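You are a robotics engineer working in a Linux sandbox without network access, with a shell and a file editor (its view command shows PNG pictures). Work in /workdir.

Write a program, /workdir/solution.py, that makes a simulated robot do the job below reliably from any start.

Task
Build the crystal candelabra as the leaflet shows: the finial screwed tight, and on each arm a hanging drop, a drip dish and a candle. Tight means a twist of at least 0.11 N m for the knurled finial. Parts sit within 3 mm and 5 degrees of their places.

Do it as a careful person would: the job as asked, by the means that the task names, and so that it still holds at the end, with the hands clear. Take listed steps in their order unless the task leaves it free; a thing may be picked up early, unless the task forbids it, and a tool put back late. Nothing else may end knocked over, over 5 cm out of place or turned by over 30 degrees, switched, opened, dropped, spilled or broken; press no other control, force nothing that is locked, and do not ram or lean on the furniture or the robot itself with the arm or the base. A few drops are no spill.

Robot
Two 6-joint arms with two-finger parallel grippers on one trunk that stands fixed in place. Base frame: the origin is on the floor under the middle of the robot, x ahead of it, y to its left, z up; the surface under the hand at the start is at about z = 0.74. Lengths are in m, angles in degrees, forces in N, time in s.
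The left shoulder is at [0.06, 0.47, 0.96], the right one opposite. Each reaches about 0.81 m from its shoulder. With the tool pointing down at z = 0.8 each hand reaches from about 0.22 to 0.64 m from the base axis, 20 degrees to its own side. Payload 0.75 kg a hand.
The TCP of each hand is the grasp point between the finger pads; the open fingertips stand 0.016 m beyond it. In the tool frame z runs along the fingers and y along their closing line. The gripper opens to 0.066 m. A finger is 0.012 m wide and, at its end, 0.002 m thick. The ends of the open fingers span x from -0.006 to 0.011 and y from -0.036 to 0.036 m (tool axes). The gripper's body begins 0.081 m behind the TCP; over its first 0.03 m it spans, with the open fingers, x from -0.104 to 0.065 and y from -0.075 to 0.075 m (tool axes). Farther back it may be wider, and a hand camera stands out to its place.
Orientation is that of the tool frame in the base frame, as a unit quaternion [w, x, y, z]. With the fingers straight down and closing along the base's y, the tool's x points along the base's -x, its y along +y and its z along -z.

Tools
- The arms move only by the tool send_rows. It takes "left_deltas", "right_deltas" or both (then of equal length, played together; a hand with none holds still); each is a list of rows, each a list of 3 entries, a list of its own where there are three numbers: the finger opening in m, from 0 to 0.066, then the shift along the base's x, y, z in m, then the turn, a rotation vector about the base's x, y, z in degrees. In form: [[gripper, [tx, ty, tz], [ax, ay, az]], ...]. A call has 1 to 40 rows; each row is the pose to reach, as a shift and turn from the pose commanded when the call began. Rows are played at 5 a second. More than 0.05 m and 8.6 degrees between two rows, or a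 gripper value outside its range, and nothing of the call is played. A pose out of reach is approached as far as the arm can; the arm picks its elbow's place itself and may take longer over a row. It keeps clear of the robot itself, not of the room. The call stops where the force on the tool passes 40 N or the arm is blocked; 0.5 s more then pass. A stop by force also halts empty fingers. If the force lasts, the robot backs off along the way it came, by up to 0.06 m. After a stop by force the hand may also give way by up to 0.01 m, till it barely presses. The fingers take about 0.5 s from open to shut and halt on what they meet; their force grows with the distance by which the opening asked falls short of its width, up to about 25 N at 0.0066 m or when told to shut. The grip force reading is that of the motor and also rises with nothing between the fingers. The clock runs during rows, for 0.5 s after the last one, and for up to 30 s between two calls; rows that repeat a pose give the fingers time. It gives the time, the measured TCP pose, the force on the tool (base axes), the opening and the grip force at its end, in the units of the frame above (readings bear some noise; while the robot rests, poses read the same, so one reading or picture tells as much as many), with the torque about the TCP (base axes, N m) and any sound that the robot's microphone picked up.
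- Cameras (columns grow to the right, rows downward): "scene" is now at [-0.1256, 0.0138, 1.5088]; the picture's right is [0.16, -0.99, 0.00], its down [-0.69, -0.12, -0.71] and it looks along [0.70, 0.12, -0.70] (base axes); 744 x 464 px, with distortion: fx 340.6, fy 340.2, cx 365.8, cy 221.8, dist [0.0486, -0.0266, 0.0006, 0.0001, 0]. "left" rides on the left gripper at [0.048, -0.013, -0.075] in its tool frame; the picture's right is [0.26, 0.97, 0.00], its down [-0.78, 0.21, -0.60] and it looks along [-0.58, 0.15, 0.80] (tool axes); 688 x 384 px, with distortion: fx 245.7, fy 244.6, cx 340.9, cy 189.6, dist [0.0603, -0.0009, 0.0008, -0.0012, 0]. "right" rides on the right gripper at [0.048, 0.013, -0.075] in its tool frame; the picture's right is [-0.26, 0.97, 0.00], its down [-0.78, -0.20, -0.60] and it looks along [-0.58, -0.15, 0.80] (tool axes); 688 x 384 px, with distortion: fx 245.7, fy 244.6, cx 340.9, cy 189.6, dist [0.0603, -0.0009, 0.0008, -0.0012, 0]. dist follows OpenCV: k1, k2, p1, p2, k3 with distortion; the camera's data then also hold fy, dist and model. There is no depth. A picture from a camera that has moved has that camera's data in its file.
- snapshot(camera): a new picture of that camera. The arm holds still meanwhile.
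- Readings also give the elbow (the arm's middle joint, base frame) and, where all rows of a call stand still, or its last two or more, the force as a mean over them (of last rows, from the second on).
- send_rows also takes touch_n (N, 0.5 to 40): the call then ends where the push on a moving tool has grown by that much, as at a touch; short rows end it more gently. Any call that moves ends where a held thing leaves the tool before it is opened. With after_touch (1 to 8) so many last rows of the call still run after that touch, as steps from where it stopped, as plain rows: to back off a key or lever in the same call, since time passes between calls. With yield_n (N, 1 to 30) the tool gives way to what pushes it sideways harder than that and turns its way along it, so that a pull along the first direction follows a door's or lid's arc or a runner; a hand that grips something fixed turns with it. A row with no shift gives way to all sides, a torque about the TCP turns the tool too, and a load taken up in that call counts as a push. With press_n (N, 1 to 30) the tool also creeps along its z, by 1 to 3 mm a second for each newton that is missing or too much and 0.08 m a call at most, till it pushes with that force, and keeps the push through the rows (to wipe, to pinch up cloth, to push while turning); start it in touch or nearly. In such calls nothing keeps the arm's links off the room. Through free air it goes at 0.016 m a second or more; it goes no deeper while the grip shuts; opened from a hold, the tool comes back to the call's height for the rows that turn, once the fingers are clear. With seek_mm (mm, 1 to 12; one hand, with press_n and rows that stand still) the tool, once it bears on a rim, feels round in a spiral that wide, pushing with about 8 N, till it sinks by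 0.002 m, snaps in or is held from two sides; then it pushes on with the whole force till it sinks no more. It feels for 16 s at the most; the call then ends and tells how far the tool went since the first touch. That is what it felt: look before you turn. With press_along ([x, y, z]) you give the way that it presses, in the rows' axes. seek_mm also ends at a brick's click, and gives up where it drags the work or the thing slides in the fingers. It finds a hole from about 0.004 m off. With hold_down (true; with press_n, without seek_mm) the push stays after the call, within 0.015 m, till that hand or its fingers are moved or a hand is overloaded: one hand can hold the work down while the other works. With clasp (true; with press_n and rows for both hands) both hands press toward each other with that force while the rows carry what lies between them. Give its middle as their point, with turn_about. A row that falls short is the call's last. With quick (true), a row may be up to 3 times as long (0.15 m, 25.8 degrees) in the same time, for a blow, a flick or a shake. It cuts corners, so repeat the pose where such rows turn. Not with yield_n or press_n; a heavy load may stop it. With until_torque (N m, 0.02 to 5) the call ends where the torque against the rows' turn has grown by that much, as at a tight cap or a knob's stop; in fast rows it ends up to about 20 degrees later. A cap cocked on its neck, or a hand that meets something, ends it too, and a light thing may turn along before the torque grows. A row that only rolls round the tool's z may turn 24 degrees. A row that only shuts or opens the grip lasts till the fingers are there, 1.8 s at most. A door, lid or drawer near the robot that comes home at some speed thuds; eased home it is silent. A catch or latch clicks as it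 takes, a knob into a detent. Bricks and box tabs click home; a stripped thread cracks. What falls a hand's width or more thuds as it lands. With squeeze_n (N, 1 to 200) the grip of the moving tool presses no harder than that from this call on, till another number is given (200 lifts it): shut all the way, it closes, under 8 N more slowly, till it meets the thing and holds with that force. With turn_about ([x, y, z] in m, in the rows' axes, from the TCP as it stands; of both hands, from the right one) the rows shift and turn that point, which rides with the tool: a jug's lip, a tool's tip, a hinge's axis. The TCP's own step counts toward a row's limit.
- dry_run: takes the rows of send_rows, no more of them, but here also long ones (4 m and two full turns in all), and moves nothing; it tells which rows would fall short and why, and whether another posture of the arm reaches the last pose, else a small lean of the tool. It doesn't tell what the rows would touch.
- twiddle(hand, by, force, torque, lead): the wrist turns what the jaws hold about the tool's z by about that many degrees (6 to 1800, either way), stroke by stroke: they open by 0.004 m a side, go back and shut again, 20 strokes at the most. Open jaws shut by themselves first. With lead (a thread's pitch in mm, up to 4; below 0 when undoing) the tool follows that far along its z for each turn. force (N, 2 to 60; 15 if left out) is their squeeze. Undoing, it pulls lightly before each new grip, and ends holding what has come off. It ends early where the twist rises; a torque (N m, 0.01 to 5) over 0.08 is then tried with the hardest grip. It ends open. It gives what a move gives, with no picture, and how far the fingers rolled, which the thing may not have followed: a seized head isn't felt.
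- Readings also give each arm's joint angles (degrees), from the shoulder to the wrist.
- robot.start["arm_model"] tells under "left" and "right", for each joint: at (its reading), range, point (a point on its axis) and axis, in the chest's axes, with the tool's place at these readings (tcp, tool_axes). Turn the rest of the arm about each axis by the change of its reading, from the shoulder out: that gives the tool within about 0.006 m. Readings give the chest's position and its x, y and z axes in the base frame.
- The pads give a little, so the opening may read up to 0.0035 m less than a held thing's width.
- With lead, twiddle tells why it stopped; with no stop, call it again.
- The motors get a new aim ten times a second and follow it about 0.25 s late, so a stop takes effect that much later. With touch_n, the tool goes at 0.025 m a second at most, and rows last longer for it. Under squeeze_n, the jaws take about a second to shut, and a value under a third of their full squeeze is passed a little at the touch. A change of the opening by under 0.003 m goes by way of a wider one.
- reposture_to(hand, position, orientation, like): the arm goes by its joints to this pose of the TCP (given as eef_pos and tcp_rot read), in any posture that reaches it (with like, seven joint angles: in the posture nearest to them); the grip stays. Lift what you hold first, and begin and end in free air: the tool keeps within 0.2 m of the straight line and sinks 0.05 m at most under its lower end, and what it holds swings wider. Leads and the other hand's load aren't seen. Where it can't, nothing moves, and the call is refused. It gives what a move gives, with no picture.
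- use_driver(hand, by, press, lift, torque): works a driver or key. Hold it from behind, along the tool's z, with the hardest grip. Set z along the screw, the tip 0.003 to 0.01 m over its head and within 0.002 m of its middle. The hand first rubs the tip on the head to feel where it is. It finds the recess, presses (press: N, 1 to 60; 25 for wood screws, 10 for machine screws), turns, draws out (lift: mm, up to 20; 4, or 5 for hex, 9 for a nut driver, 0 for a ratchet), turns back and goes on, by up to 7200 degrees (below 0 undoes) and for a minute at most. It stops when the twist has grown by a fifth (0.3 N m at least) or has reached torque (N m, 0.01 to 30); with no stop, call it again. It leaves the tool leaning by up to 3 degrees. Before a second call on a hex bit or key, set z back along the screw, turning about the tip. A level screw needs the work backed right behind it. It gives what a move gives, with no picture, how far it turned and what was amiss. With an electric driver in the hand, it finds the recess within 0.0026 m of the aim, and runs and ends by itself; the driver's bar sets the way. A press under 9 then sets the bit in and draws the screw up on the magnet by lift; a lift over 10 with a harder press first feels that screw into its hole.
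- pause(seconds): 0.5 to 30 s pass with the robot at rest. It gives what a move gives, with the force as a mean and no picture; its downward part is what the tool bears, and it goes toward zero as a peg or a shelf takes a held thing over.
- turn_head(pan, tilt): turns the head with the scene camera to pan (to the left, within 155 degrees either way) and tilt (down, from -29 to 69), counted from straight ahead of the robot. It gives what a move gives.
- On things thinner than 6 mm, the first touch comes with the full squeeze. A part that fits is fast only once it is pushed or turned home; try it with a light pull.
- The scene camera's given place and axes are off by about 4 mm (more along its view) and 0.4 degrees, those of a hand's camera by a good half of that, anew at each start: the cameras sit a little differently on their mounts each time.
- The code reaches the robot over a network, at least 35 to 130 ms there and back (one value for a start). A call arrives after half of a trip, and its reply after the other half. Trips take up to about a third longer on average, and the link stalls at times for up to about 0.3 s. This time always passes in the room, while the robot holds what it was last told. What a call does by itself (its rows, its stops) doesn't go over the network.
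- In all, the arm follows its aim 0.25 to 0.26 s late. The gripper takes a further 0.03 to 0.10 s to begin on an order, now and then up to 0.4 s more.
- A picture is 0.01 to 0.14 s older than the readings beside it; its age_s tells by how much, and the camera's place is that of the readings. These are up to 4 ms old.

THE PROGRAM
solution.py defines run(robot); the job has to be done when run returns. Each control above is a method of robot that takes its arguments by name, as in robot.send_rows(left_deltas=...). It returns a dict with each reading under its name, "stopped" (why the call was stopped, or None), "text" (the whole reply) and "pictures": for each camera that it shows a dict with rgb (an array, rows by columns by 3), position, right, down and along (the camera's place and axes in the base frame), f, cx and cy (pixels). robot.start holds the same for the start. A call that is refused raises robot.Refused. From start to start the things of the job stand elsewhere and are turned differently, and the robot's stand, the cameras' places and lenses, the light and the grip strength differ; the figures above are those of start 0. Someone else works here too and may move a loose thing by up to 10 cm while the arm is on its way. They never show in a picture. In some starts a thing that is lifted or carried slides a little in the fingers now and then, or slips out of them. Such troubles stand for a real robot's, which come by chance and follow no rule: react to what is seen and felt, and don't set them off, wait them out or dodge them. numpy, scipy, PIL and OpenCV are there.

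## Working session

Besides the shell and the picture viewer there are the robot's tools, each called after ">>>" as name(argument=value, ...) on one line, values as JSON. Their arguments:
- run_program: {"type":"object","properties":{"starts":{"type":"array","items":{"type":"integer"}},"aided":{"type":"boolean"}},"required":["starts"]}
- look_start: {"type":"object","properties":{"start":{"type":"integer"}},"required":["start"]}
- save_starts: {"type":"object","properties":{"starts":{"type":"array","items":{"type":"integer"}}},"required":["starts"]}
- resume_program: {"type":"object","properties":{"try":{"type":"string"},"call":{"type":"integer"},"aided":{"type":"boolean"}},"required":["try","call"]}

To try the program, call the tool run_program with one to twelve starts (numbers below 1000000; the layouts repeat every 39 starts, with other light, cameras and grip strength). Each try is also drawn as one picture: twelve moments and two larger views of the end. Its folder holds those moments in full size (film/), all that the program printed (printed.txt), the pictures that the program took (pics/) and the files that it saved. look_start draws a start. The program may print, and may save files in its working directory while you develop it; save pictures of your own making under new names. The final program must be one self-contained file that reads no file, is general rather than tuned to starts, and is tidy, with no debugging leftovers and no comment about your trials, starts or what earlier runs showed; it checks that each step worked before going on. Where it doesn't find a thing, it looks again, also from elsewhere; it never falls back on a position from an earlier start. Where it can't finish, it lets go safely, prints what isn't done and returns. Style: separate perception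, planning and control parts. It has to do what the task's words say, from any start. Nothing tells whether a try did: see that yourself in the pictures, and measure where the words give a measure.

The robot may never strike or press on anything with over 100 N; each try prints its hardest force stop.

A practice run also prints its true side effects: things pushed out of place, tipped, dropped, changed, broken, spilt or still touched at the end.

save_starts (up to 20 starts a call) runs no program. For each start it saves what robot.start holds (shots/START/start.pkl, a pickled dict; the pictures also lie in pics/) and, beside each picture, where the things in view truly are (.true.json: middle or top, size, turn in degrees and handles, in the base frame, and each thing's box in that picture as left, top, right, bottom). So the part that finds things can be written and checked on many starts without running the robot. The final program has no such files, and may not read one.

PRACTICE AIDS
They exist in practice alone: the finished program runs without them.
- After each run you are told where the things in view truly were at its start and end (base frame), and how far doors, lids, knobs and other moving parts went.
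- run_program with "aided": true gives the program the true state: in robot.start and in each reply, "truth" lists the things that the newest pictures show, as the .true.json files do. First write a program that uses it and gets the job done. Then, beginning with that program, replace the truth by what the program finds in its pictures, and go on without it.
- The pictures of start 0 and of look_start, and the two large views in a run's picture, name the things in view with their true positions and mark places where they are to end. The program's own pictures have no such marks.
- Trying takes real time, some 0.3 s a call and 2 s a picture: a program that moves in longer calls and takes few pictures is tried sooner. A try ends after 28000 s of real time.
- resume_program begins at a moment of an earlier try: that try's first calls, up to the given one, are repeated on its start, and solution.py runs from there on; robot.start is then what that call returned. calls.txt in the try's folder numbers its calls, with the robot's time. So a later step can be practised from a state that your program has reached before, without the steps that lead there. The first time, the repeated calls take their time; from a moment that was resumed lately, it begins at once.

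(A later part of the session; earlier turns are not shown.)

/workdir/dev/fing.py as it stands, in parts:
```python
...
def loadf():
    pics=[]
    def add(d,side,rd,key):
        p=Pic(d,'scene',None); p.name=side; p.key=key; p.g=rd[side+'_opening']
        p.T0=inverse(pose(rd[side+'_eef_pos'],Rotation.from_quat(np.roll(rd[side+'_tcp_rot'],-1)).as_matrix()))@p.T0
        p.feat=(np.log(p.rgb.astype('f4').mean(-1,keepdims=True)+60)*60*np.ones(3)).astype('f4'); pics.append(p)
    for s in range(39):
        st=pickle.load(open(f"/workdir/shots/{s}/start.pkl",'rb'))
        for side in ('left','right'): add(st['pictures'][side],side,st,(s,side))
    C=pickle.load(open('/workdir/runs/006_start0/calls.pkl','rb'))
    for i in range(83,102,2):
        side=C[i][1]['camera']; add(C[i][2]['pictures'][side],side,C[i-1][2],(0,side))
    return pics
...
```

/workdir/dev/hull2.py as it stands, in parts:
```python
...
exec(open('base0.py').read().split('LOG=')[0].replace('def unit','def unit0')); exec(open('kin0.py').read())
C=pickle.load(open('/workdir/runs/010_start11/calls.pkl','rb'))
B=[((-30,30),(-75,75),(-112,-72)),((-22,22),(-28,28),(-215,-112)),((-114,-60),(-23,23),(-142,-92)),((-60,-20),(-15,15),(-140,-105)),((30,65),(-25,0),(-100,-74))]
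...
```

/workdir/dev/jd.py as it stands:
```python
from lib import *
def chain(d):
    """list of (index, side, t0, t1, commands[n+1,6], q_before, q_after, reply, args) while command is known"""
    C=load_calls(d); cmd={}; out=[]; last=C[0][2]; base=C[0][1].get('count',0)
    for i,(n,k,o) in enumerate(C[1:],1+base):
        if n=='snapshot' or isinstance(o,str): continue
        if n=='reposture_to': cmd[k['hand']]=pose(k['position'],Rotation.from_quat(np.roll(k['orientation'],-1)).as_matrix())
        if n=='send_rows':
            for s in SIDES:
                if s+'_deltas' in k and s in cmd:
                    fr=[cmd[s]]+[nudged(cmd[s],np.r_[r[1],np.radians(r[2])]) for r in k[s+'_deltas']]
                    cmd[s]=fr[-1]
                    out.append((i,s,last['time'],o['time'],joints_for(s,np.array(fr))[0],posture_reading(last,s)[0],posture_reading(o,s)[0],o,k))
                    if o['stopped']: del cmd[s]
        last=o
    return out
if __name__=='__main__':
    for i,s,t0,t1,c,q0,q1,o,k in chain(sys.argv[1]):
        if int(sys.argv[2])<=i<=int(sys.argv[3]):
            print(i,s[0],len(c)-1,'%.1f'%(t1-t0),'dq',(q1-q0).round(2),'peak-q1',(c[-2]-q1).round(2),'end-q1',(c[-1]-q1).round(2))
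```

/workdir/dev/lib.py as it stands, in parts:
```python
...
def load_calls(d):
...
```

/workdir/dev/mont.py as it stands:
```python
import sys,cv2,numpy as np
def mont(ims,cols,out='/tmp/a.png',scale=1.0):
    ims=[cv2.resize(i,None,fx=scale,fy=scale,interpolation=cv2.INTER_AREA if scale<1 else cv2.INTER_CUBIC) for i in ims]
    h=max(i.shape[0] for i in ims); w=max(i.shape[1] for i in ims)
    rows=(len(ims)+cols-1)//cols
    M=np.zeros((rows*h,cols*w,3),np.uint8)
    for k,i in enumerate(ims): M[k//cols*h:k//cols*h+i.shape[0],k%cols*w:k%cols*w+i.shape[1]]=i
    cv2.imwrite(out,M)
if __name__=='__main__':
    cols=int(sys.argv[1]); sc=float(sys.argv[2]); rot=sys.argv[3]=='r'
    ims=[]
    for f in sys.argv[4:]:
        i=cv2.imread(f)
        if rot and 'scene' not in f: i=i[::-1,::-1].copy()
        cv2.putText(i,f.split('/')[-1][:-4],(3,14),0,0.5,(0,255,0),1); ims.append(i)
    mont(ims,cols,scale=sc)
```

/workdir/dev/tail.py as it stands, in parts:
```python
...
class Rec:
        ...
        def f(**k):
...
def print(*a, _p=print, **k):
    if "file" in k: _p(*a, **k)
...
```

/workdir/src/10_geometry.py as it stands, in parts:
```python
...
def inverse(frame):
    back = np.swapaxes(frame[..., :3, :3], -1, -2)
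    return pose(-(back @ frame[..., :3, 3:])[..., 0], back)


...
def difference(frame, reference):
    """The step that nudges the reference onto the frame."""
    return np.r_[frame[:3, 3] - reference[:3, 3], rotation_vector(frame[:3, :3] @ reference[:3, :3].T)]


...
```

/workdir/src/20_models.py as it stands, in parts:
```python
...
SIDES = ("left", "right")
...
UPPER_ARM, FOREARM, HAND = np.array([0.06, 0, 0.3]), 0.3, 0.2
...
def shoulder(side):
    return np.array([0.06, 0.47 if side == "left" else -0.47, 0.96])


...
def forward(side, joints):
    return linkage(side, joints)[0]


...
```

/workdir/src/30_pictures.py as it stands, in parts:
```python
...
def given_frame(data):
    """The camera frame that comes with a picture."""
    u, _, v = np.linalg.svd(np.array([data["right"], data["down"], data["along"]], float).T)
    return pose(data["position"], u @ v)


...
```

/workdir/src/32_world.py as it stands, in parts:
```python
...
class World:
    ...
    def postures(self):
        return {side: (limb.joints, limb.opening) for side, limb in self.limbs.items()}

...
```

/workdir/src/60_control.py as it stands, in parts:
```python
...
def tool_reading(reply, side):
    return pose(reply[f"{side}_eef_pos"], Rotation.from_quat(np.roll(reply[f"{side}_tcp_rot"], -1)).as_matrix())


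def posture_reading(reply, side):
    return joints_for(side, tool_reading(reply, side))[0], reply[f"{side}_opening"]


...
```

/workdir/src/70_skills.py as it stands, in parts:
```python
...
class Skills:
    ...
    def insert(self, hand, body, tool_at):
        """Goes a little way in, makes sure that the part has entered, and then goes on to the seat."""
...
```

```bash
cd /workdir && cat > /tmp/n.py <<'EOF'
import sys; sys.path.insert(0,'/workdir/dev')
from lib import *
np.set_printoptions(precision=4,suppress=True,linewidth=200)
C=load_calls('016_start2')
for i,(n,k,o) in enumerate(C[:70]):
    if i>=40 and n!='snapshot': print(i,o['right_eef_pos'],o['right_tcp_rot'],o['right_joint angles'] if 'right_joint angles' in o else [x for x in o if 'joint' in x], o['right_elbow'],o['right_wrist_force'])
print(C[43][2]['pictures']['left'])
print(C[44][2]['text'])
print(C[43][2]['text'])
EOF
python /tmp/n.py
```

```text
40 [0.2579, -0.4801, 1.1037] [0.089, 0.086, 0.992, -0.007] [-1.5, -36.5, 0.0, 114.2, -1.4, 92.1, 8.2] [-0.07, -0.4663, 1.2395] [-0.5, 0.5, -0.1]
42 [0.2579, -0.4801, 1.1037] [0.089, 0.086, 0.992, -0.007] [-1.5, -36.5, 0.0, 114.2, -1.4, 92.1, 8.2] [-0.07, -0.4663, 1.2395] [-0.1, 0.7, -0.3]
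44 [0.2579, -0.4801, 1.1038] [0.089, 0.086, 0.992, -0.007] [-1.5, -36.5, 0.0, 114.2, -1.4, 92.1, 8.2] [-0.07, -0.4663, 1.2395] [-0.8, 0.6, -0.7]
45 [0.2579, -0.4801, 1.1038] [0.089, 0.086, 0.992, -0.007] [-1.5, -36.5, 0.0, 114.2, -1.4, 92.1, 8.2] [-0.07, -0.4663, 1.2395] [0.2, -0.1, -0.4]
46 [0.2579, -0.4801, 1.1038] [0.089, 0.086, 0.992, -0.007] [-1.5, -36.5, 0.0, 114.2, -1.4, 92.1, 8.2] [-0.07, -0.4663, 1.2395] [0.4, 0.4, -0.4]
47 [0.2579, -0.4801, 1.1038] [0.089, 0.086, 0.992, -0.007] [-1.5, -36.5, 0.0, 114.2, -1.4, 92.1, 8.2] [-0.07, -0.4663, 1.2395] [-0.3, 0.6, 0.5]
49 [0.2579, -0.4801, 1.1038] [0.089, 0.086, 0.992, -0.007] [-1.5, -36.5, 0.0, 114.2, -1.4, 92.1, 8.2] [-0.07, -0.4663, 1.2395] [-0.2, 0.6, 0.2]
50 [0.2579, -0.4801, 1.1038] [0.089, 0.086, 0.992, -0.007] [-1.5, -36.5, 0.0, 114.2, -1.4, 92.1, 8.2] [-0.07, -0.4663, 1.2395] [-0.3, 0.9, -0.2]
51 [0.2579, -0.4801, 1.1038] [0.089, 0.086, 0.992, -0.007] [-1.5, -36.5, 0.0, 114.2, -1.4, 92.1, 8.2] [-0.07, -0.4663, 1.2395] [-0.2, 0.4, -0.5]
52 [0.2579, -0.4801, 1.1038] [0.089, 0.086, 0.992, -0.007] [-1.5, -36.5, 0.0, 114.2, -1.4, 92.1, 8.2] [-0.07, -0.4663, 1.2395] [-0.7, -0.6, -0.7]
53 [0.2579, -0.4801, 1.1038] [0.089, 0.086, 0.992, -0.007] [-1.5, -36.5, 0.0, 114.2, -1.4, 92.1, 8.2] [-0.07, -0.4663, 1.2395] [0.3, -0.7, 0.7]
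54 [0.2579, -0.4801, 1.1038] [0.089, 0.086, 0.992, -0.007] [-1.5, -36.5, 0.0, 114.2, -1.4, 92.1, 8.2] [-0.07, -0.4663, 1.2395] [-0.1, -0.2, -0.1]
55 [0.2579, -0.4801, 1.1038] [0.089, 0.086, 0.992, -0.007] [-1.5, -36.5, 0.0, 114.2, -1.4, 92.1, 8.2] [-0.07, -0.4663, 1.2395] [0.9, 0.6, 0.5]
56 [0.2579, -0.4801, 1.1038] [0.089, 0.086, 0.992, -0.007] [-1.5, -36.5, 0.0, 114.2, -1.3, 92.1, 8.2] [-0.07, -0.4663, 1.2395] [-0.3, -0.1, -0.1]
57 [0.2579, -0.4801, 1.1038] [0.089, 0.086, 0.992, -0.007] [-1.5, -36.5, 0.0, 114.2, -1.3, 92.1, 8.2] [-0.07, -0.4663, 1.2395] [-0.2, -0.2, 0.5]
59 [0.2579, -0.4801, 1.1038] [0.089, 0.086, 0.992, -0.007] [-1.5, -36.5, 0.0, 114.2, -1.3, 92.1, 8.2] [-0.07, -0.4663, 1.2395] [-0.1, -0.7, -0.2]
61 [0.2579, -0.4801, 1.1038] [0.089, 0.086, 0.992, -0.007] [-1.5, -36.5, 0.0, 114.2, -1.3, 92.1, 8.2] [-0.07, -0.4663, 1.2395] [-0.2, 0.5, 0.4]
62 [0.2579, -0.4801, 1.1038] [0.089, 0.086, 0.992, -0.007] [-1.5, -36.5, 0.0, 114.2, -1.3, 92.1, 8.2] [-0.07, -0.4663, 1.2395] [0.4, -0.5, -0.4]
63 [0.2579, -0.4801, 1.1038] [0.089, 0.086, 0.992, -0.007] [-1.5, -36.5, 0.0, 114.2, -1.3, 92.1, 8.2] [-0.07, -0.4663, 1.2395] [-0.1, -0.6, -0.4]
64 [0.2579, -0.4801, 1.1038] [0.089, 0.086, 0.992, -0.007] [-1.5, -36.5, 0.0, 114.2, -1.3, 92.1, 8.2] [-0.07, -0.4663, 1.2395] [0.2, 0.8, -0.4]
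65 [0.2579, -0.4801, 1.1038] [0.089, 0.086, 0.992, -0.007] [-1.5, -36.5, 0.0, 114.2, -1.3, 92.1, 8.2] [-0.07, -0.4663, 1.2395] [-0.2, -0.6, 0.5]
67 [0.2579, -0.4801, 1.1038] [0.089, 0.086, 0.992, -0.007] [-1.5, -36.5, 0.0, 114.2, -1.3, 92.1, 8.2] [-0.07, -0.4663, 1.2395] [-0.4, 0.3, 0.1]
68 [0.2579, -0.4801, 1.1038] [0.089, 0.086, 0.992, -0.007] [-1.5, -36.5, 0.0, 114.2, -1.3, 92.1, 8.2] [-0.07, -0.4663, 1.2395] [-0.3, -0.6, 0.2]
69 [0.2579, -0.4801, 1.1038] [0.089, 0.086, 0.992, -0.007] [-1.5, -36.5, 0.0, 114.2, -1.3, 92.1, 8.2] [-0.07, -0.4663, 1.2395] [-0.7, 1.4, -0.2]
{'position': array([0.3373, 0.1475, 1.1082]), 'right': array([-0.8846,  0.4624, -0.0616]), 'down': array([0.2373, 0.5597, 0.7939]), 'along': array([ 0.4016,  0.6877, -0.6048]), 'f': 245.7, 'cx': 340.9, 'cy': 189.6, 'fy': 244.6, 'dist': array([ 0.0603, -0.0009,  0.0008, -0.0012,  0.    ]), 'model': 'radial', 'age_s': 0.045, 'file': '/workdir/runs/016_start2/pics/055_left.png'}
time: 109.3
left_eef_pos: [0.3714, 0.2053, 1.0499]
left_tcp_rot: [0.127, -0.4, 0.905, 0.065]
left_wrist_force: [-2.9, 2.3, -4.4]
left_torque: [0.08, 0.01, 0.05]
left_opening: 0.033
left_grasp_force: 32.8
left_joint angles: [48.2, 10.6, 0.0, 79.8, -16.2, 92.1, 95.7]
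left_elbow: [0.137, 0.3847, 1.2431]
right_eef_pos: [0.2579, -0.4801, 1.1038]
right_tcp_rot: [0.089, 0.086, 0.992, -0.007]
right_wrist_force: [-0.8, 0.6, -0.7]
right_torque: [-0.06, -0.04, -0.04]
right_opening: 0.0658
right_grasp_force: 0.1
right_joint angles: [-1.5, -36.5, 0.0, 114.2, -1.4, 92.1, 8.2]
right_elbow: [-0.07, -0.4663, 1.2395]
left joints allow a turn about the tool's z of: [270.0, -80.0]
chest position: [-0.0001, 0.0, 0.96]
chest axes: [[1.0, 0.0, 0.0], [0.0, 1.0, 0.0], [0.0, 0.0, 1.0]]
head pan, tilt: [7.0, 44.9]
taken
```

```bash
cd /workdir && cat > /tmp/n.py <<'EOF'
import sys; sys.path.insert(0,'/workdir/dev')
from lib import *
np.set_printoptions(precision=3,suppress=True,linewidth=200)
for d in ['016_start2','016_start4']:
  C=load_calls(d)
  st=C[0][2]
  mount={s:inverse(tool_reading(st,s))@given_frame(st['pictures'][s]) for s in SIDES}
  for side in SIDES:
    E=[];M=[];J=[]
    for i,(n,k,o) in enumerate(C):
        if n=='snapshot' and k['camera']==side and C[i-1][0]!='snapshot':
            t=tool_reading(C[i-1][2],side); m=inverse(t)@given_frame(o['pictures'][side])
            e=difference(m,mount[side]); E.append(np.r_[e[:3]*1e3,np.degrees(e[3:])])
    E=np.array(E); print(d,side,len(E),'mean',E.mean(0),'sd',E.std(0))
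    for i,(n,k,o) in enumerate(C):
        if n=='send_rows' and side+'_deltas' in k:
            q=np.delete(o[side+'_joint angles'],2); J.append(q-posture_reading(o,side)[0])
    J=np.array(J); print('   joints - ik: mean',J.mean(0),'sd',J.std(0))
EOF
python /tmp/n.py
```

```text
016_start2 left 56 mean [ 0.975 -0.496  0.056  0.052  0.009 -0.04 ] sd [0.769 0.574 0.265 0.05  0.05  0.045]
   joints - ik: mean [-0.001  0.103 -0.08  -0.011 -0.014 -0.036] sd [0.043 0.048 0.063 0.067 0.073 0.078]
016_start2 right 4 mean [ 0.01  -0.288 -0.036 -0.13   0.006 -0.015] sd [0.24  0.195 0.206 0.017 0.059 0.038]
   joints - ik: mean [-0.007  0.147 -0.131 -0.045  0.027 -0.045] sd [0.033 0.052 0.06  0.057 0.052 0.061]
016_start4 left 51 mean [-0.734 -1.316 -0.27  -0.038 -0.092 -0.022] sd [0.989 0.926 0.318 0.071 0.08  0.049]
   joints - ik: mean [ 0.004  0.097 -0.075 -0.006 -0.027 -0.047] sd [0.043 0.05  0.069 0.067 0.08  0.071]
016_start4 right 6 mean [ 0.734  0.276 -0.325 -0.01  -0.005  0.005] sd [0.441 0.346 0.344 0.053 0.06  0.081]
   joints - ik: mean [ 0.005  0.118 -0.164 -0.067 -0.071  0.026] sd [0.04  0.04  0.06  0.131 0.085 0.122]
```

```bash
cd /workdir && cat > /tmp/n.py <<'EOF'
import sys; sys.path.insert(0,'/workdir/dev')
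from lib import *
np.set_printoptions(precision=2,suppress=True,linewidth=200)
for d in ['016_start2']:
  C=load_calls(d)
  st=C[0][2]
  mount={s:inverse(tool_reading(st,s))@given_frame(st['pictures'][s]) for s in SIDES}
  print(mount['left'][:3,3]*1e3, mount['right'][:3,3]*1e3)
  for side in ['left']:
    for i,(n,k,o) in enumerate(C):
        if n=='snapshot' and k['camera']==side and C[i-1][0]!='snapshot':
            p=C[i-1][2]; t=tool_reading(p,side); tc=given_frame(o['pictures'][side])@inverse(mount[side])
            e=difference(tc,t); q=np.delete(p[side+'_joint angles'],2); f=difference(forward(side,q),t)
            print(i,'cam-tcp base',e[:3]*1e3,np.degrees(e[3:]),'tool',t[:3,:3].T@e[:3]*1e3,'fk-tcp',f[:3]*1e3,np.degrees(f[3:]),q.round(0))
EOF
python /tmp/n.py
```

```text
[ 46.9  -12.15 -75.4 ] [ 47.77  12.8  -74.58]
8 cam-tcp base [-0.11  0.21  0.04] [-0.04 -0.01  0.07] tool [ 0.14  0.19 -0.  ] fk-tcp [ 0.41  0.13 -0.03] [0.   0.06 0.06] [ -8. -22. 128. -10.  72. -15.]
11 cam-tcp base [1.63 0.58 0.02] [ 0.03 -0.1   0.02] tool [ 0.91 -1.47  0.13] fk-tcp [ 0.46 -0.22 -0.78] [-0.01  0.05 -0.07] [ 10.  26.  77. -25.  87. 154.]
13 cam-tcp base [ 1.42 -0.05 -0.  ] [ 0.1  -0.09  0.05] tool [ 0.78 -1.18 -0.11] fk-tcp [ 0.25 -0.02 -0.55] [ 0.02 -0.07 -0.04] [-15.  21.  81.  21.  90. 104.]
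15 cam-tcp base [ 0.95  0.35 -0.25] [-0.04 -0.13  0.03] tool [-0.47 -0.6   0.72] fk-tcp [ 0.37 -0.33 -0.5 ] [-0.04  0.06 -0.03] [ 65.  -1. 132. -34.  77. 137.]
29 cam-tcp base [ 0.52 -0.03  0.09] [ 0.02 -0.02  0.06] tool [-0.26 -0.46 -0.05] fk-tcp [ 0.28  0.49 -0.1 ] [0.06 0.03 0.01] [-19.  20. 102. -16.  49.  50.]
31 cam-tcp base [ 0.91 -0.2  -0.28] [-0.04 -0.05 -0.05] tool [-0.2 -0.9  0.3] fk-tcp [ 0.4   0.33 -0.77] [-0.02  0.1  -0.14] [-20.  25. 102. -18.  44.  52.]
39 cam-tcp base [ 0.76 -0.21 -0.02] [-0.01 -0.06  0.05] tool [-0.19 -0.77  0.04] fk-tcp [ 0.65 -0.27 -0.56] [-0.05  0.07 -0.05] [-20.  22. 100. -15.  49.  49.]
41 cam-tcp base [ 0.52 -0.15 -0.21] [-0.07 -0.04 -0.  ] tool [-0.17 -0.49  0.27] fk-tcp [ 0.22  0.27 -0.48] [ 0.    0.09 -0.06] [ 48.  10.  77. -16.  94.  96.]
43 cam-tcp base [ 0.51 -0.17 -0.13] [-0.1  -0.09  0.03] tool [-0.17 -0.49  0.18] fk-tcp [ 0.49  0.19 -0.37] [-0.04  0.06  0.03] [ 48.  10.  80. -16.  92.  96.]
48 cam-tcp base [ 0.52 -0.21 -0.24] [-0.04 -0.11  0.05] tool [-0.12 -0.53  0.28] fk-tcp [ 0.58 -0.22 -0.45] [ 0.03  0.   -0.03] [ 48.  11.  80. -16.  92.  96.]
58 cam-tcp base [ 0.81  1.43 -0.09] [0.01 0.02 0.04] tool [ 1.59 -0.35 -0.27] fk-tcp [ 0.44 -0.15 -0.24] [ 0.06 -0.04 -0.04] [ 35.  11.  77.  13.  95. -96.]
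60 cam-tcp base [1.05 1.5  0.03] [0.11 0.06 0.04] tool [ 1.75 -0.29 -0.44] fk-tcp [ 1.02 -0.27 -0.18] [ 0.07 -0.03 -0.03] [ 35.  11.  78.  13.  93. -99.]
66 cam-tcp base [0.75 1.42 0.02] [ 0.17 -0.08 -0.04] tool [ 1.49 -0.49 -0.36] fk-tcp [ 0.8  -0.29  0.03] [ 0.06 -0.11 -0.05] [  35.   11.   79.   13.   94. -100.]
72 cam-tcp base [ 0.77  1.68 -0.2 ] [ 0.04 -0.07  0.04] tool [ 1.72 -0.69 -0.19] fk-tcp [ 0.35 -0.41 -0.25] [ 0.   -0.13 -0.11] [  35.   12.   78.   13.   94. -101.]
80 cam-tcp base [0.89 1.35 0.02] [ 0.   -0.01  0.03] tool [ 1.52 -0.39 -0.38] fk-tcp [ 0.5  -0.53 -0.14] [-0.05 -0.09 -0.1 ] [  33.   14.   89.   13.   82. -106.]
82 cam-tcp base [-0.27  1.25  0.23] [-0.06  0.08  0.1 ] tool [ 1.2   0.5  -0.08] fk-tcp [ 0.3   0.38 -0.72] [-0.02  0.13  0.08] [-34.  20. 112. -10.  49. -82.]
84 cam-tcp base [-0.14  0.87  0.2 ] [-0.11  0.06 -0.05] tool [ 0.79  0.38 -0.18] fk-tcp [ 0.63  0.42 -0.55] [-0.02  0.06 -0.11] [-39.  25. 114.  -2.  41. -93.]
89 cam-tcp base [-0.01  0.97 -0.01] [-0.03  0.06  0.06] tool [0.8  0.55 0.  ] fk-tcp [ 0.17  0.22 -0.63] [-0.    0.17 -0.07] [-40.  22. 114.  -0.  46. -94.]
91 cam-tcp base [1.39 1.28 0.19] [ 0.06 -0.01 -0.  ] tool [ 1.71 -0.81 -0.07] fk-tcp [ 0.41 -0.47  0.07] [ 0.06 -0.05 -0.12] [  42.   12.   86.   -4.   85. -120.]
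93 cam-tcp base [1.28 1.32 0.23] [ 0.09 -0.05  0.06] tool [ 1.53 -1.02 -0.11] fk-tcp [ 0.61 -0.53 -0.08] [ 0.03 -0.12 -0.06] [  42.   11.   88.   -4.   82. -125.]
99 cam-tcp base [1.14 1.22 0.27] [0.06 0.   0.04] tool [ 1.38 -0.98 -0.16] fk-tcp [-0.16 -0.76 -0.1 ] [-0.   -0.03 -0.11] [  42.   11.   88.   -4.   82. -126.]
105 cam-tcp base [1.18 1.15 0.16] [-0.01 -0.03 -0.03] tool [ 1.39 -0.89 -0.05] fk-tcp [ 0.09 -0.3  -0.18] [-0.03 -0.03 -0.19] [  42.   11.   88.   -4.   82. -126.]
115 cam-tcp base [ 1.04 -0.1   0.12] [ 0.08  0.   -0.01] tool [ 0.04 -1.05 -0.08] fk-tcp [ 0.04 -0.7  -0.09] [-0.    0.06 -0.16] [ 42.   9.  88.  -2.  81. 128.]
117 cam-tcp base [ 1.27 -0.16  0.29] [-0.04 -0.1  -0.06] tool [ 0.07 -1.29 -0.23] fk-tcp [ 0.42 -0.09 -0.28] [-0.04  0.   -0.09] [ 42.  10.  90.  -2.  78. 129.]
203 cam-tcp base [ 1.06 -0.35 -0.08] [-0.11 -0.14  0.03] tool [-0.1  -1.11  0.1 ] fk-tcp [ 0.44 -0.3  -0.45] [-0.08 -0.05 -0.03] [ 42.  10.  82.  -2.  87. 109.]
205 cam-tcp base [ 0.18  0.09 -0.07] [-0.02  0.    0.09] tool [-0.17 -0.02  0.13] fk-tcp [ 0.41 -0.18  0.07] [0.01 0.08 0.03] [ 13.  14. 104. -18.  54.  53.]
211 cam-tcp base [ 0.26 -0.13  0.04] [-0.01 -0.03  0.09] tool [-0.17 -0.24 -0.01] fk-tcp [ 0.27 -0.39 -0.34] [0.02 0.11 0.04] [ 12.  19. 106. -19.  48.  54.]
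219 cam-tcp base [ 0.35 -0.21 -0.48] [-0.06 -0.04 -0.02] tool [-0.08 -0.39  0.49] fk-tcp [ 0.21  0.24 -0.36] [ 0.02  0.11 -0.1 ] [ 11.  18. 103. -16.  52.  50.]
221 cam-tcp base [-0.25  0.4   0.05] [ 0.01 -0.03  0.01] tool [ 0.39  0.24 -0.12] fk-tcp [ 0.17 -0.58 -0.1 ] [ 0.05  0.02 -0.1 ] [ 60.   6. 106.  -8.  61.  35.]
223 cam-tcp base [-0.19  0.66  0.11] [-0.1   0.06 -0.06] tool [ 0.45  0.5  -0.19] fk-tcp [ 0.57 -0.37 -0.15] [-0.04  0.1  -0.11] [ 60.   6. 108.  -8.  58.  35.]
229 cam-tcp base [-0.09  0.87 -0.02] [ 0.04  0.03 -0.01] tool [ 0.49  0.72 -0.07] fk-tcp [ 0.25 -0.24 -0.48] [ 0.13  0.08 -0.11] [ 60.   6. 108.  -8.  57.  35.]
235 cam-tcp base [-0.11  0.58 -0.18] [-0.08 -0.12  0.12] tool [0.4  0.46 0.12] fk-tcp [-0.16 -0.18 -0.37] [ 0.09  0.02 -0.06] [ 59.   6. 107.  -7.  58.  34.]
244 cam-tcp base [ 0.85  1.67 -0.23] [0.   0.05 0.02] tool [ 1.62 -0.97  0.07] fk-tcp [ 0.32 -0.03 -0.34] [ 0.02  0.03 -0.07] [  26.    4.  107.    5.   76. -124.]
246 cam-tcp base [ 1.09  1.42 -0.02] [0.01 0.02 0.08] tool [ 1.54 -0.87  0.23] fk-tcp [ 0.69 -0.31 -0.37] [-0.   -0.03 -0.04] [  33.    0.  114.   -7.   66. -121.]
252 cam-tcp base [1.46 1.41 0.19] [0.06 0.01 0.08] tool [ 1.9  -0.75  0.03] fk-tcp [ 0.33  0.24 -0.16] [0.11 0.02 0.  ] [  33.   -0.  115.   -7.   66. -121.]
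258 cam-tcp base [1.24 1.32 0.13] [-0.01 -0.02  0.07] tool [ 1.65 -0.75  0.08] fk-tcp [ 0.48 -0.42 -0.22] [-0.04 -0.04 -0.01] [  34.   -0.  115.   -7.   66. -121.]
267 cam-tcp base [-0.21  0.71  0.44] [-0.05 -0.01  0.11] tool [ 0.64  0.45 -0.37] fk-tcp [ 0.11 -0.41  0.1 ] [-0.01  0.09  0.02] [55. 13. 94.  2. 79. 18.]
269 cam-tcp base [-0.06  0.55  0.03] [-0.03  0.02  0.13] tool [0.39 0.39 0.05] fk-tcp [ 0.03 -0.56 -0.38] [0.08 0.14 0.05] [54. 19. 89.  4. 84. 14.]
275 cam-tcp base [-0.22  0.75  0.31] [-0.08 -0.02  0.11] tool [ 0.7   0.43 -0.18] fk-tcp [ 0.2  -0.   -0.23] [ 0.    0.01 -0.03] [54. 19. 89.  4. 84. 14.]
281 cam-tcp base [-0.24  0.95  0.08] [0.03 0.02 0.04] tool [0.79 0.58 0.07] fk-tcp [-0.2  -0.26 -0.46] [ 0.11  0.1  -0.06] [54. 19. 88.  4. 84. 14.]
290 cam-tcp base [1.51 1.58 0.23] [0.03 0.06 0.08] tool [ 1.96 -0.97  0.28] fk-tcp [ 0.56  0.36 -0.39] [ 0.09  0.08 -0.01] [  37.   -3.  116.  -14.   65. -117.]
292 cam-tcp base [1.25 1.48 0.41] [0.08 0.06 0.07] tool [ 1.73 -0.97  0.04] fk-tcp [ 0.41 -0.16 -0.19] [ 0.13  0.07 -0.04] [  37.   -2.  117.  -15.   62. -116.]
298 cam-tcp base [1.14 1.3  0.03] [ 0.05 -0.06  0.07] tool [ 1.49 -0.8   0.36] fk-tcp [ 0.63  0.06 -0.29] [ 0.08 -0.06  0.03] [  37.   -2.  118.  -15.   62. -115.]
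304 cam-tcp base [1.29 1.24 0.26] [ 0.03 -0.09 -0.  ] tool [ 1.66 -0.72  0.14] fk-tcp [ 0.41 -0.09 -0.34] [ 0.03 -0.06  0.03] [  37.   -2.  118.  -14.   62. -116.]
313 cam-tcp base [1.18 1.44 0.41] [0.12 0.02 0.01] tool [ 1.66 -0.95  0.  ] fk-tcp [ 0.48 -0.01 -0.3 ] [ 0.15  0.03 -0.1 ] [  37.   -3.  116.  -14.   64. -116.]
315 cam-tcp base [1.04 1.35 0.26] [0.03 0.06 0.  ] tool [ 1.46 -0.9   0.17] fk-tcp [ 0.27 -0.25 -0.09] [ 0.09  0.06 -0.12] [  38.   -2.  118.  -16.   61. -114.]
321 cam-tcp base [ 1.35  1.69 -0.22] [0.01 0.01 0.05] tool [ 1.74 -1.08  0.74] fk-tcp [ 0.63 -0.4  -0.37] [ 0.01 -0.03 -0.08] [  38.   -3.  119.  -16.   61. -114.]
327 cam-tcp base [1.61 1.32 0.15] [ 0.13 -0.02  0.  ] tool [ 1.95 -0.65  0.38] fk-tcp [ 0.73 -0.35 -0.36] [ 0.12 -0.01 -0.11] [  38.   -3.  118.  -16.   61. -114.]
336 cam-tcp base [1.29 1.34 0.29] [ 0.07 -0.02  0.06] tool [ 1.69 -0.8   0.18] fk-tcp [ 0.56 -0.36  0.08] [ 0.03 -0.05 -0.01] [  38.   -4.  117.  -16.   63. -114.]
338 cam-tcp base [1.19 1.48 0.11] [0.05 0.01 0.04] tool [ 1.59 -0.96  0.42] fk-tcp [ 0.5  -0.01 -0.27] [ 0.01 -0.02  0.05] [  40.   -3.  119.  -19.   60. -111.]
344 cam-tcp base [1.37 1.32 0.32] [ 0.09 -0.    0.1 ] tool [ 1.76 -0.76  0.23] fk-tcp [ 0.62 -0.31 -0.04] [ 0.06 -0.05  0.03] [  40.   -3.  120.  -19.   60. -111.]
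350 cam-tcp base [1.28 1.59 0.3 ] [ 0.12 -0.09  0.01] tool [ 1.76 -1.04  0.27] fk-tcp [ 0.31 -0.14 -0.39] [ 0.16 -0.08 -0.09] [  40.   -3.  120.  -19.   60. -111.]
359 cam-tcp base [1.39 1.58 0.66] [0.03 0.01 0.05] tool [ 1.96 -1.01 -0.05] fk-tcp [ 0.41  0.35 -0.07] [ 0.09  0.   -0.06] [  39.   -4.  118.  -18.   63. -112.]
361 cam-tcp base [1.17 1.67 0.23] [0.03 0.   0.08] tool [ 1.64 -1.15  0.43] fk-tcp [ 0.17 -0.42 -0.36] [ 0.    0.02 -0.01] [  41.   -4.  121.  -22.   59. -107.]
367 cam-tcp base [1.46 1.71 0.12] [-0.03 -0.1   0.06] tool [ 1.88 -1.08  0.63] fk-tcp [ 0.94 -0.1  -0.23] [-0.04 -0.13 -0.03] [  41.   -4.  121.  -23.   58. -107.]
373 cam-tcp base [1.63 1.8  0.49] [-0.02 -0.07  0.09] tool [ 2.18 -1.12  0.35] fk-tcp [ 0.43  0.05 -0.32] [ 0.06 -0.01 -0.08] [  41.   -4.  121.  -23.   58. -107.]
```

```bash
cd /workdir
cat > /tmp/n.py <<'EOF'
import sys; sys.path.insert(0,'/workdir/dev')
from jd import *
np.set_printoptions(precision=3,suppress=True,linewidth=200)
def jac(s,q):
    T=forward(s,q+np.r_[np.zeros((1,6)),0.01*np.eye(6)])
    return np.array([difference(t,T[0]) for t in T[1:]]).T/np.radians(0.01)
for d in ['013_start0','013_start2','013_start4','016_start2','016_start4']:
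  ch=chain(d)
  for side in SIDES:
    R=[(jac(s,q1).T@np.r_[o[s+'_wrist_force'],o[s+'_torque']],c[-1]-q1,q1,forward(s,q1)) for i,s,t0,t1,c,q0,q1,o,k in ch if s==side and not o['stopped']]
    if len(R)<30: continue
    tau=np.array([r[0] for r in R]); e=np.array([r[1] for r in R]); q=np.array([r[2] for r in R]); T=np.array([r[3] for r in R])
    reach=np.linalg.norm((T[:,:3,3]-HAND/2*T[:,:3,2]-shoulder(side))[:,:2],axis=1)
    row=''
    for j in range(6):
        A=np.c_[e[:,j],np.ones(len(e)),reach-reach.mean()]
        x=np.linalg.lstsq(A,tau[:,j],rcond=None)[0]; r=tau[:,j]-A@x
        row+=' | k%.2f b%.2f r%.2f(%.2fdeg)'%(x[0],x[1]/x[0],r.std(),r.std()/abs(x[0]))
    print(d,side[0],len(R),row)
EOF
python /tmp/n.py
```

```text
013_start0 l 105  | k-0.96 b0.03 r0.24(0.25deg) | k-0.39 b0.18 r0.98(2.51deg) | k-5.98 b0.47 r1.44(0.24deg) | k-0.48 b0.07 r0.16(0.32deg) | k0.40 b-0.37 r1.56(3.86deg) | k-0.06 b0.03 r0.03(0.55deg)
013_start0 r 105  | k-0.54 b0.19 r0.34(0.63deg) | k-1.14 b0.75 r1.18(1.04deg) | k-5.33 b0.30 r1.48(0.28deg) | k-0.01 b0.68 r0.10(7.62deg) | k-0.12 b-0.09 r1.43(11.98deg) | k-0.03 b0.34 r0.04(1.41deg)
013_start2 l 105  | k-0.66 b0.00 r0.25(0.38deg) | k-0.61 b0.22 r0.99(1.62deg) | k-5.26 b0.41 r1.47(0.28deg) | k-0.35 b-0.01 r0.14(0.40deg) | k0.22 b0.39 r1.42(6.41deg) | k-0.01 b0.19 r0.03(3.26deg)
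013_start2 r 105  | k-0.68 b0.06 r0.43(0.63deg) | k-1.26 b0.87 r1.13(0.89deg) | k-2.26 b0.29 r1.89(0.83deg) | k-0.02 b0.29 r0.11(5.01deg) | k0.55 b0.01 r1.26(2.29deg) | k-0.02 b-0.15 r0.04(2.18deg)
013_start4 l 105  | k-0.54 b0.01 r0.25(0.47deg) | k-0.44 b0.02 r1.08(2.48deg) | k-6.15 b0.47 r1.78(0.29deg) | k-0.33 b-0.04 r0.15(0.44deg) | k-0.32 b0.07 r1.69(5.34deg) | k-0.03 b-0.09 r0.03(0.99deg)
013_start4 r 105  | k-1.21 b-0.03 r0.39(0.32deg) | k-1.22 b0.82 r1.18(0.97deg) | k-6.08 b0.24 r1.65(0.27deg) | k-0.02 b0.72 r0.12(7.41deg) | k-1.02 b0.19 r1.37(1.35deg) | k-0.01 b-0.08 r0.04(3.21deg)
016_start2 l 150  | k-0.69 b-0.04 r0.32(0.46deg) | k-0.69 b0.87 r0.98(1.42deg) | k-4.53 b0.38 r1.65(0.36deg) | k-0.42 b-0.14 r0.15(0.36deg) | k-0.45 b0.38 r0.92(2.06deg) | k-0.05 b-0.19 r0.03(0.58deg)
016_start4 l 104  | k-1.45 b0.02 r0.41(0.28deg) | k-0.73 b0.73 r1.05(1.44deg) | k-4.57 b0.35 r1.76(0.38deg) | k-0.49 b0.02 r0.21(0.42deg) | k-0.24 b-0.29 r1.17(4.81deg) | k-0.08 b-0.10 r0.03(0.37deg)
016_start4 r 30  | k-3.02 b-0.02 r0.55(0.18deg) | k1.87 b1.53 r1.07(0.57deg) | k-5.59 b0.30 r1.13(0.20deg) | k-1.22 b-0.29 r0.63(0.52deg) | k-1.46 b-0.12 r0.66(0.45deg) | k0.00 b11.91 r0.08(23.67deg)
```

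```bash
cd /workdir && cat > /tmp/n.py <<'EOF'
import sys; sys.path.insert(0,'/workdir/dev')
from jd import *
np.set_printoptions(precision=2,suppress=True,linewidth=200)
def jac(s,q):
    T=forward(s,q+np.r_[np.zeros((1,6)),0.01*np.eye(6)])
    return np.array([difference(t,T[0]) for t in T[1:]]).T/np.radians(0.01)
for d in ['013_start0','013_start2']:
  for s,cur in [(s,[c for c in chain(d) if c[1]==s and 'left_deltas' in c[8] and 'right_deltas' in c[8]]) for s in SIDES]:
    q=np.array([c[6] for c in cur]); far=np.abs(q-q[0]).max(1)>8
    for m in (~far,far):
        cs=[c for c,x in zip(cur,m) if x]
        e=np.array([c[4][-1]-c[6] for c in cs]); W=np.array([np.r_[c[7][s+'_wrist_force'],c[7][s+'_torque']] for c in cs])
        A=np.c_[e,np.ones(len(e))]; x=np.linalg.lstsq(A,W,rcond=None)[0]; r=W-A@x
        J=jac(s,cs[0][6])
        print(d,s,len(cs),cs[0][6].round(0),'resid',r.std(0),'sd',W.std(0)); 
        if d=='013_start0': print(x[:6].T); print('JT x\n',J.T@x[:6].T); print('Jinv',np.linalg.inv(J).T)
EOF
python /tmp/n.py
```

```text
013_start0 left 49 [43. 16. 71. -1. 79.  3.] resid [2.48 2.51 2.42 0.16 0.17 0.03] sd [7.11 6.39 3.9  0.21 0.21 0.03]
[[-0.58 -5.96 10.09  5.8   6.2   0.68]
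 [ 2.48  5.34 -8.82 -4.29 -5.6  -1.83]
 [-2.38 -0.67  8.48  4.44  3.91  0.66]
 [-0.04 -0.03 -0.15  0.51 -0.38  0.24]
 [-0.05 -0.03 -0.18  0.15 -0.5   0.01]
 [ 0.01  0.01  0.01 -0.06  0.01 -0.08]]
JT x
 [[-0.71  0.02 -0.13 -0.3  -0.03  0.51]
 [ 0.89 -0.5  -3.06 -1.   -1.71  0.01]
 [ 1.14  1.59 -5.53 -2.35 -3.44 -0.37]
 [-0.28  0.03 -0.1  -0.43 -0.08  0.01]
 [ 0.47  1.54 -3.25 -1.15 -2.43 -0.21]
 [ 0.01  0.01  0.01 -0.13  0.01 -0.12]]
Jinv [[-1.55  2.79 -4.08  0.39  1.27 -1.59]
 [-1.68 -2.57  3.76  0.42 -1.22 -1.69]
 [-0.    0.24 -3.69  0.01  3.45 -0.06]
 [ 0.33  0.5  -0.84 -0.8   1.02  0.27]
 [-0.3   0.55 -0.93  0.75  1.11 -0.28]
 [ 0.11  0.01 -0.02 -0.28  0.02  1.13]]
013_start0 left 54 [ 14.  -9. 116.   0.  73.  14.] resid [1.89 0.74 1.22 0.07 0.16 0.02] sd [5.22 1.37 2.68 0.1  0.27 0.03]
[[-2.28 -4.89  9.45  3.43  2.85 -0.07]
 [ 4.64  1.07 -1.97 -0.8  -0.03 -1.03]
 [-2.    2.77  6.73  1.06 -1.05 -1.56]
 [ 0.05  0.03 -0.07  0.33 -0.18 -0.1 ]
 [-0.21  0.05 -0.23 -0.07 -0.77 -0.27]
 [-0.04  0.01  0.01 -0.11  0.01 -0.01]]
JT x
 [[-1.14  0.03 -0.11  0.09 -0.2   0.32]
 [ 0.33 -0.87 -2.06 -0.24 -0.42  0.19]
 [ 1.33  0.68 -4.94 -1.3  -1.28  0.12]
 [-0.86  0.01 -0.05 -0.36 -0.13  0.23]
 [ 0.47  1.05 -2.18 -0.7  -1.34 -0.32]
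 [-0.04  0.01  0.01 -0.11  0.   -0.01]]
Jinv [[-0.8   3.14 -3.26  0.    0.11 -0.8 ]
 [-3.26 -0.77  0.8   0.01 -0.02 -3.27]
 [ 0.   -0.97 -2.48 -0.    3.45  0.  ]
 [ 0.65  0.15 -0.16 -1.02  0.24  0.94]
 [-0.16  0.63 -0.65  0.25  1.   -0.23]
 [ 0.   -0.    0.   -0.   -0.    1.  ]]
013_start0 right 49 [ 11.   3. 100.   0.  79.  11.] resid [3.18 0.71 1.75 0.04 0.19 0.02] sd [8.36 1.8  3.35 0.07 0.26 0.03]
[[-4.89 -5.29 12.55 -3.3   8.75  8.65]
 [-3.88 -0.99  2.77 -2.19  2.34  1.29]
 [-2.79  2.06  8.04 -1.87  0.19  4.24]
 [-0.03 -0.03 -0.01 -0.31  0.21 -0.22]
 [ 0.14  0.02 -0.15  0.12 -0.82  0.47]
 [ 0.02  0.   -0.01  0.14 -0.03  0.15]]
JT x
 [[-1.01  0.03  0.09 -0.4   0.18 -0.01]
 [ 0.99 -0.88 -2.69  0.75 -0.66 -0.78]
 [ 2.42  0.87 -5.87  1.69 -3.32 -3.04]
 [-0.57 -0.01  0.03 -0.6   0.17 -0.23]
 [ 1.23  1.11 -2.65  0.89 -2.65 -1.21]
 [-0.02 -0.    0.01 -0.13  0.03 -0.14]]
Jinv [[-0.52  3.13 -3.96 -0.02  0.83 -0.52]
 [ 2.65  0.62 -0.78  0.1   0.16  2.63]
 [ 0.   -0.73 -2.49 -0.    3.23  0.01]
 [-0.53 -0.12  0.15  0.98 -0.22 -0.75]
 [-0.1   0.63 -0.77  0.19  1.12 -0.14]
 [ 0.02  0.   -0.   -0.04  0.   -0.97]]
013_start0 right 54 [52. 22. 82. -7. 19.  7.] resid [2.17 2.87 1.43 0.14 0.12 0.03] sd [5.29 6.7  3.25 0.21 0.16 0.03]
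[[ 0.76 -3.99  9.67  0.85  4.35 -1.4 ]
 [-2.64 -5.22 11.18  0.3   4.53 -1.68]
 [-1.88  1.92  5.66 -0.67  0.79 -1.67]
 [ 0.53 -0.05  0.2   0.1   0.61  0.12]
 [-0.28  0.05 -0.04 -0.06 -0.39 -0.13]
 [ 0.02 -0.01 -0.    0.02  0.07  0.03]]
JT x
 [[-1.38 -0.09 -0.41 -0.29 -0.31  0.07]
 [ 0.47 -1.59 -2.72  0.36 -0.78  0.72]
 [ 0.57  0.41 -5.51  0.05 -2.24  0.99]
 [-0.03  0.01 -0.03 -0.02 -0.01 -0.01]
 [-0.06  0.47 -2.73 -0.07 -1.53  0.34]
 [ 0.1   0.01  0.08  0.01  0.05 -0.03]]
Jinv [[-1.72  2.05 -3.25  4.8   1.   -5.53]
 [ 1.33  2.65 -4.21 -2.88  1.69  3.4 ]
 [-0.   -0.87 -2.06  0.98  2.92 -1.03]
 [-0.15 -0.18  0.73  0.97 -1.36 -0.43]
 [-0.19  0.13 -0.58  2.18  1.01 -1.54]
 [-0.36 -0.02  0.04  3.48 -0.16 -4.04]]
013_start2 left 49 [43. 15. 71. -1. 79.  3.] resid [3.12 2.97 2.34 0.13 0.13 0.03] sd [6.02 5.6  3.83 0.21 0.21 0.03]
013_start2 left 54 [ 14. -10. 116.   0.  73.  13.] resid [2.15 0.83 1.39 0.06 0.16 0.02] sd [5.37 1.5  2.37 0.09 0.25 0.03]
013_start2 right 49 [11.  4. 99.  0. 79. 10.] resid [2.84 0.78 1.83 0.05 0.16 0.02] sd [7.74 1.75 2.61 0.08 0.19 0.03]
013_start2 right 54 [52. 22. 83. -7. 18.  7.] resid [2.43 3.56 1.48 0.14 0.11 0.03] sd [4.29 5.91 3.29 0.16 0.13 0.03]
```

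```bash
cd /workdir && cat > /tmp/n.py <<'EOF'
import sys; sys.path.insert(0,'/workdir/dev')
from lib import *
import glob
seen={}
for d in ['009_start11','010_start11','011_start11','014_start2','014_start4','015_start2','015_start4','016_start2','016_start4','006_start0','007_start1']:
    try: C=load_calls(d)
    except Exception as e: print(d,e); continue
    for i,(n,k,o) in enumerate(C):
        if isinstance(o,dict) and n!='snapshot':
            last=[l for l in o['text'].splitlines() if not l.startswith(('time','left','right','chest','head'))]
            key=' | '.join(last)
            import re
            kk=re.sub(r'[-0-9.]+','#',key)
            if kk not in seen: seen[kk]=1; print(d,i,n,{a:b for a,b in k.items() if 'deltas' not in a and a not in('position','orientation','like')},'::',key[:600])
EOF
python /tmp/n.py; sed -n 140,215p runs/016_start2/log.txt | cut -c1-190
```

```text
009_start11 [Errno 2] No such file or directory: '/workdir/runs/009_start11/calls.pkl'
[141]   grip 0.0 -> 27.6 7.3
[143]   roll 240 q7 -119.4 T [-0.02, -0.1, 0.03] F [-1.6, 0.3, -0.1] open 27.6 [([0.367, 0.2, 0.993], -36.0, 0)]
[145]   grip 45.0 -> 44.7 0.0
[148]   grip 0.0 -> 27.8 8.0
[150]   roll 240 q7 -119.8 T [0.25, 0.11, 0.04] F [-0.8, -1.1, 0.4] open 26.7 [([0.366, 0.2, 0.992], 96.0, 0)]
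[152]   grip 45.0 -> 44.7 0.0
[155]   grip 0.0 -> 27.4 9.6
[157]   roll 240 q7 -119.6 T [-0.19, 0.02, 0.04] F [0.5, -0.6, 1.4] open 27.4 [([0.366, 0.2, 0.992], -144.0, 0)]
[159]   grip 45.0 -> 44.9 0.0
[162]   grip 0.0 -> 27.7 9.4
[164]   roll 240 q7 -119.5 T [-0.36, -0.13, 0.07] F [0.9, -3.0, 2.2] open 26.6 [([0.366, 0.2, 0.991], -13.0, 0)]
[166]   grip 45.0 -> 44.4 0.1
[169]   slide err [-0.1, 0.3, -0.3] 0.1deg F [2.4, -1.7, 0.0]
[170]   grip 0.0 -> 27.9 6.9
[172]   roll 240 q7 -119.4 T [0.16, 0.24, 0.07] F [0.0, -1.2, 1.6] open 27.9 [([0.366, 0.2, 0.99], 108.0, 0)]
[174]   grip 45.0 -> 44.7 0.2
[177]   grip 0.0 -> 27.7 8.0
[179]   roll 240 q7 -119.7 T [0.23, 0.34, 0.06] F [2.4, -3.6, 2.9] open 26.4 [([0.366, 0.2, 0.989], -121.0, 0)]
[181]   grip 45.0 -> 44.6 0.2
[184]   grip 0.0 -> 27.8 8.6
[186]   roll 240 q7 -119.8 T [0.27, 0.19, 0.06] F [-1.7, 1.0, -0.3] open 27.8 [([0.366, 0.2, 0.988], 2.0, 0)]
[188]   grip 45.0 -> 44.9 0.2
[191]   grip 0.0 -> 27.3 8.4
[192] stopped: stopped in row 7 (left hand): the torque grew by the amount asked; the commanded pose is now the measured one
[192]   roll 240 q7 77.0 T [0.25, 0.2, -0.06] F [2.3, -3.1, 3.0] open 27.0 [([0.366, 0.2, 0.988], -27.0, 0)]
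[194]   grip 45.0 -> 44.7 0.2
[196]   grip 0.0 -> 26.1 32.4
[197] stopped: stopped in row 8 (left hand): the torque grew by the amount asked; the commanded pose is now the measured one
[197]   roll 78 q7 106.9 T [0.06, -0.29, -0.07] F [-2.2, 2.4, -0.7] open 26.1 [([0.366, 0.2, 0.988], -39.0, 0)]
[199]   grip 45.0 -> 45.4 0.2
[199] > release left fini24 stan10 cpu24
[201]   grip 44.9 -> 45.4 0.1
[202]   slide err [2.0, -2.2, 3.7] 1.2deg F [5.3, -4.7, -0.7]
[203]   look left stan10:82 colu20:89 AB9:92 arm11:86 arm12:86 fini24:79
[203]   seated? fini24 [0.5, 0.3, 0.1] tilt [-0.2, -0.6, 0.0] misses 0
[203] checkpoint
[203] > take ['arm11', 'arm12', 'arm13']  cpu24
[204] > close_in left arm13 <left c1.5 w28 lean15 tool17 at[0.499, 0.432, 0.842]> cpu25
[205]   look left AB9:93 arm12:81(1.0,1) arm13:86
[206]   slide err [-3.6, -3.3, 0.4] 1.4deg F [-1.8, 0.6, 1.0]
[207]   slide err [-3.2, -3.9, 0.3] 1.6deg F [0.1, -0.6, 1.2]
[208]   slide err [-3.1, -3.2, 0.2] 1.4deg F [0.8, -0.4, 0.1]
[209]   slide err [-0.1, -3.4, -0.3] 1.1deg F [0.7, 1.4, -0.2]
[210]   slide err [-2.9, -2.8, -2.4] 1.4deg F [-0.8, 0.8, -0.6]
[211]   look left AB9:88 arm12:68 arm13:87
[212]   slide err [-2.6, -3.4, -1.6] 1.6deg F [-7.2, 1.4, -0.8]
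[213]   slide err [-1.9, -4.2, -1.6] 1.6deg F [0.9, -0.6, 0.0]
[214]   slide err [-1.9, -4.1, -2.0] 1.4deg F [3.8, -1.0, -0.2]
[215]   slide err [-2.0, -4.0, -2.0] 1.4deg F [5.2, -1.3, -0.9]
[216]   slide err [-1.9, -4.2, -1.7] 1.5deg F [5.2, -2.3, 1.2]
[217]   grip 0.0 -> 28.2 32.8
[218]   slide err [-2.6, -3.2, -7.0] 1.7deg F [-0.8, 1.4, -4.7]
[219]   look left AB9:86 arm12:71 arm13:82(1.9,2)
[219] checkpoint
[219] > put left <left c0.2 w30 lean12 tool12 at[0.281, 0.136, 0.917]> cpu26
[221]   look left stan10:82 CB8:92 drop14:100(3.1,5) AB9:74 drop15:94(2.0,3) arm12:89 arm13:91(0.9,0)
[222]   slide err [-4.0, 0.5, -0.2] 1.4deg F [-2.5, 5.5, -3.8]
[223]   look left stan10:81 CB8:95 drop14:100 AB9:67 drop15:97 cand17:97(2.9,1) arm12:82 arm13:88(0.2,0)
[224]   slide err [-3.7, -1.2, -0.6] 1.8deg F [-1.4, 2.0, -1.3]
[225]   slide err [-2.3, -0.8, -0.8] 1.6deg F [0.6, -1.2, 0.5]
[226]   slide err [-2.7, -1.5, -0.8] 1.5deg F [-2.8, 4.1, -3.5]
[227]   slide err [-3.8, -3.2, -0.8] 1.6deg F [0.9, -1.1, -1.3]
[228]   slide err [-3.7, -2.7, -0.7] 1.3deg F [0.3, 1.5, -2.9]
[229]   look left stan10:80 CB8:95 drop14:100 AB9:65 drop15:97 !cand17:41/c100/s0/n34 arm12:87 arm13:89(0.5,1)
[230]   slide err [-4.1, -1.9, -0.9] 1.5deg F [0.8, -1.1, -1.6]
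[231]   slide err [-3.6, -2.9, -0.7] 1.7deg F [-1.0, 0.2, -2.4]
[232]   slide err [-3.4, -3.1, -0.6] 1.6deg F [2.1, -4.8, -2.3]
[233]   slide err [-5.0, -2.1, -1.8] 1.5deg F [0.6, -3.0, -0.3]
[234]   slide err [-2.6, -2.0, -0.6] 1.6deg F [3.9, -7.4, 2.3]
[235]   look left stan10:83 CB8:90 drop14:100 AB9:61 drop15:93 cand17:94(2.0,1) arm12:84 arm13:87(0.6,2)
[236]   slide err [-3.4, -1.3, -1.2] 1.7deg F [-3.7, 3.7, -3.6]
[237]   slide err [-3.1, -2.6, -1.2] 1.5deg F [3.4, -4.1, 0.4]
[238]   slide err [-4.2, -2.7, -0.9] 1.7deg F [1.2, -2.5, -0.3]
[239]   slide err [-3.9, -2.4, -0.7] 1.7deg F [3.2, -3.7, 0.5]
[239] > insert left arm13  cpu37
[240]   slide err [-4.2, -2.7, 1.5] 1.3deg F [-1.5, 0.4, -2.1]Traceback (most recent call last):
  File "/tmp/n.py", line 8, in <module>
    for i,(n,k,o) in enumerate(C):
          ^^^^^^^
ValueError: too many values to unpack (expected 3)
```

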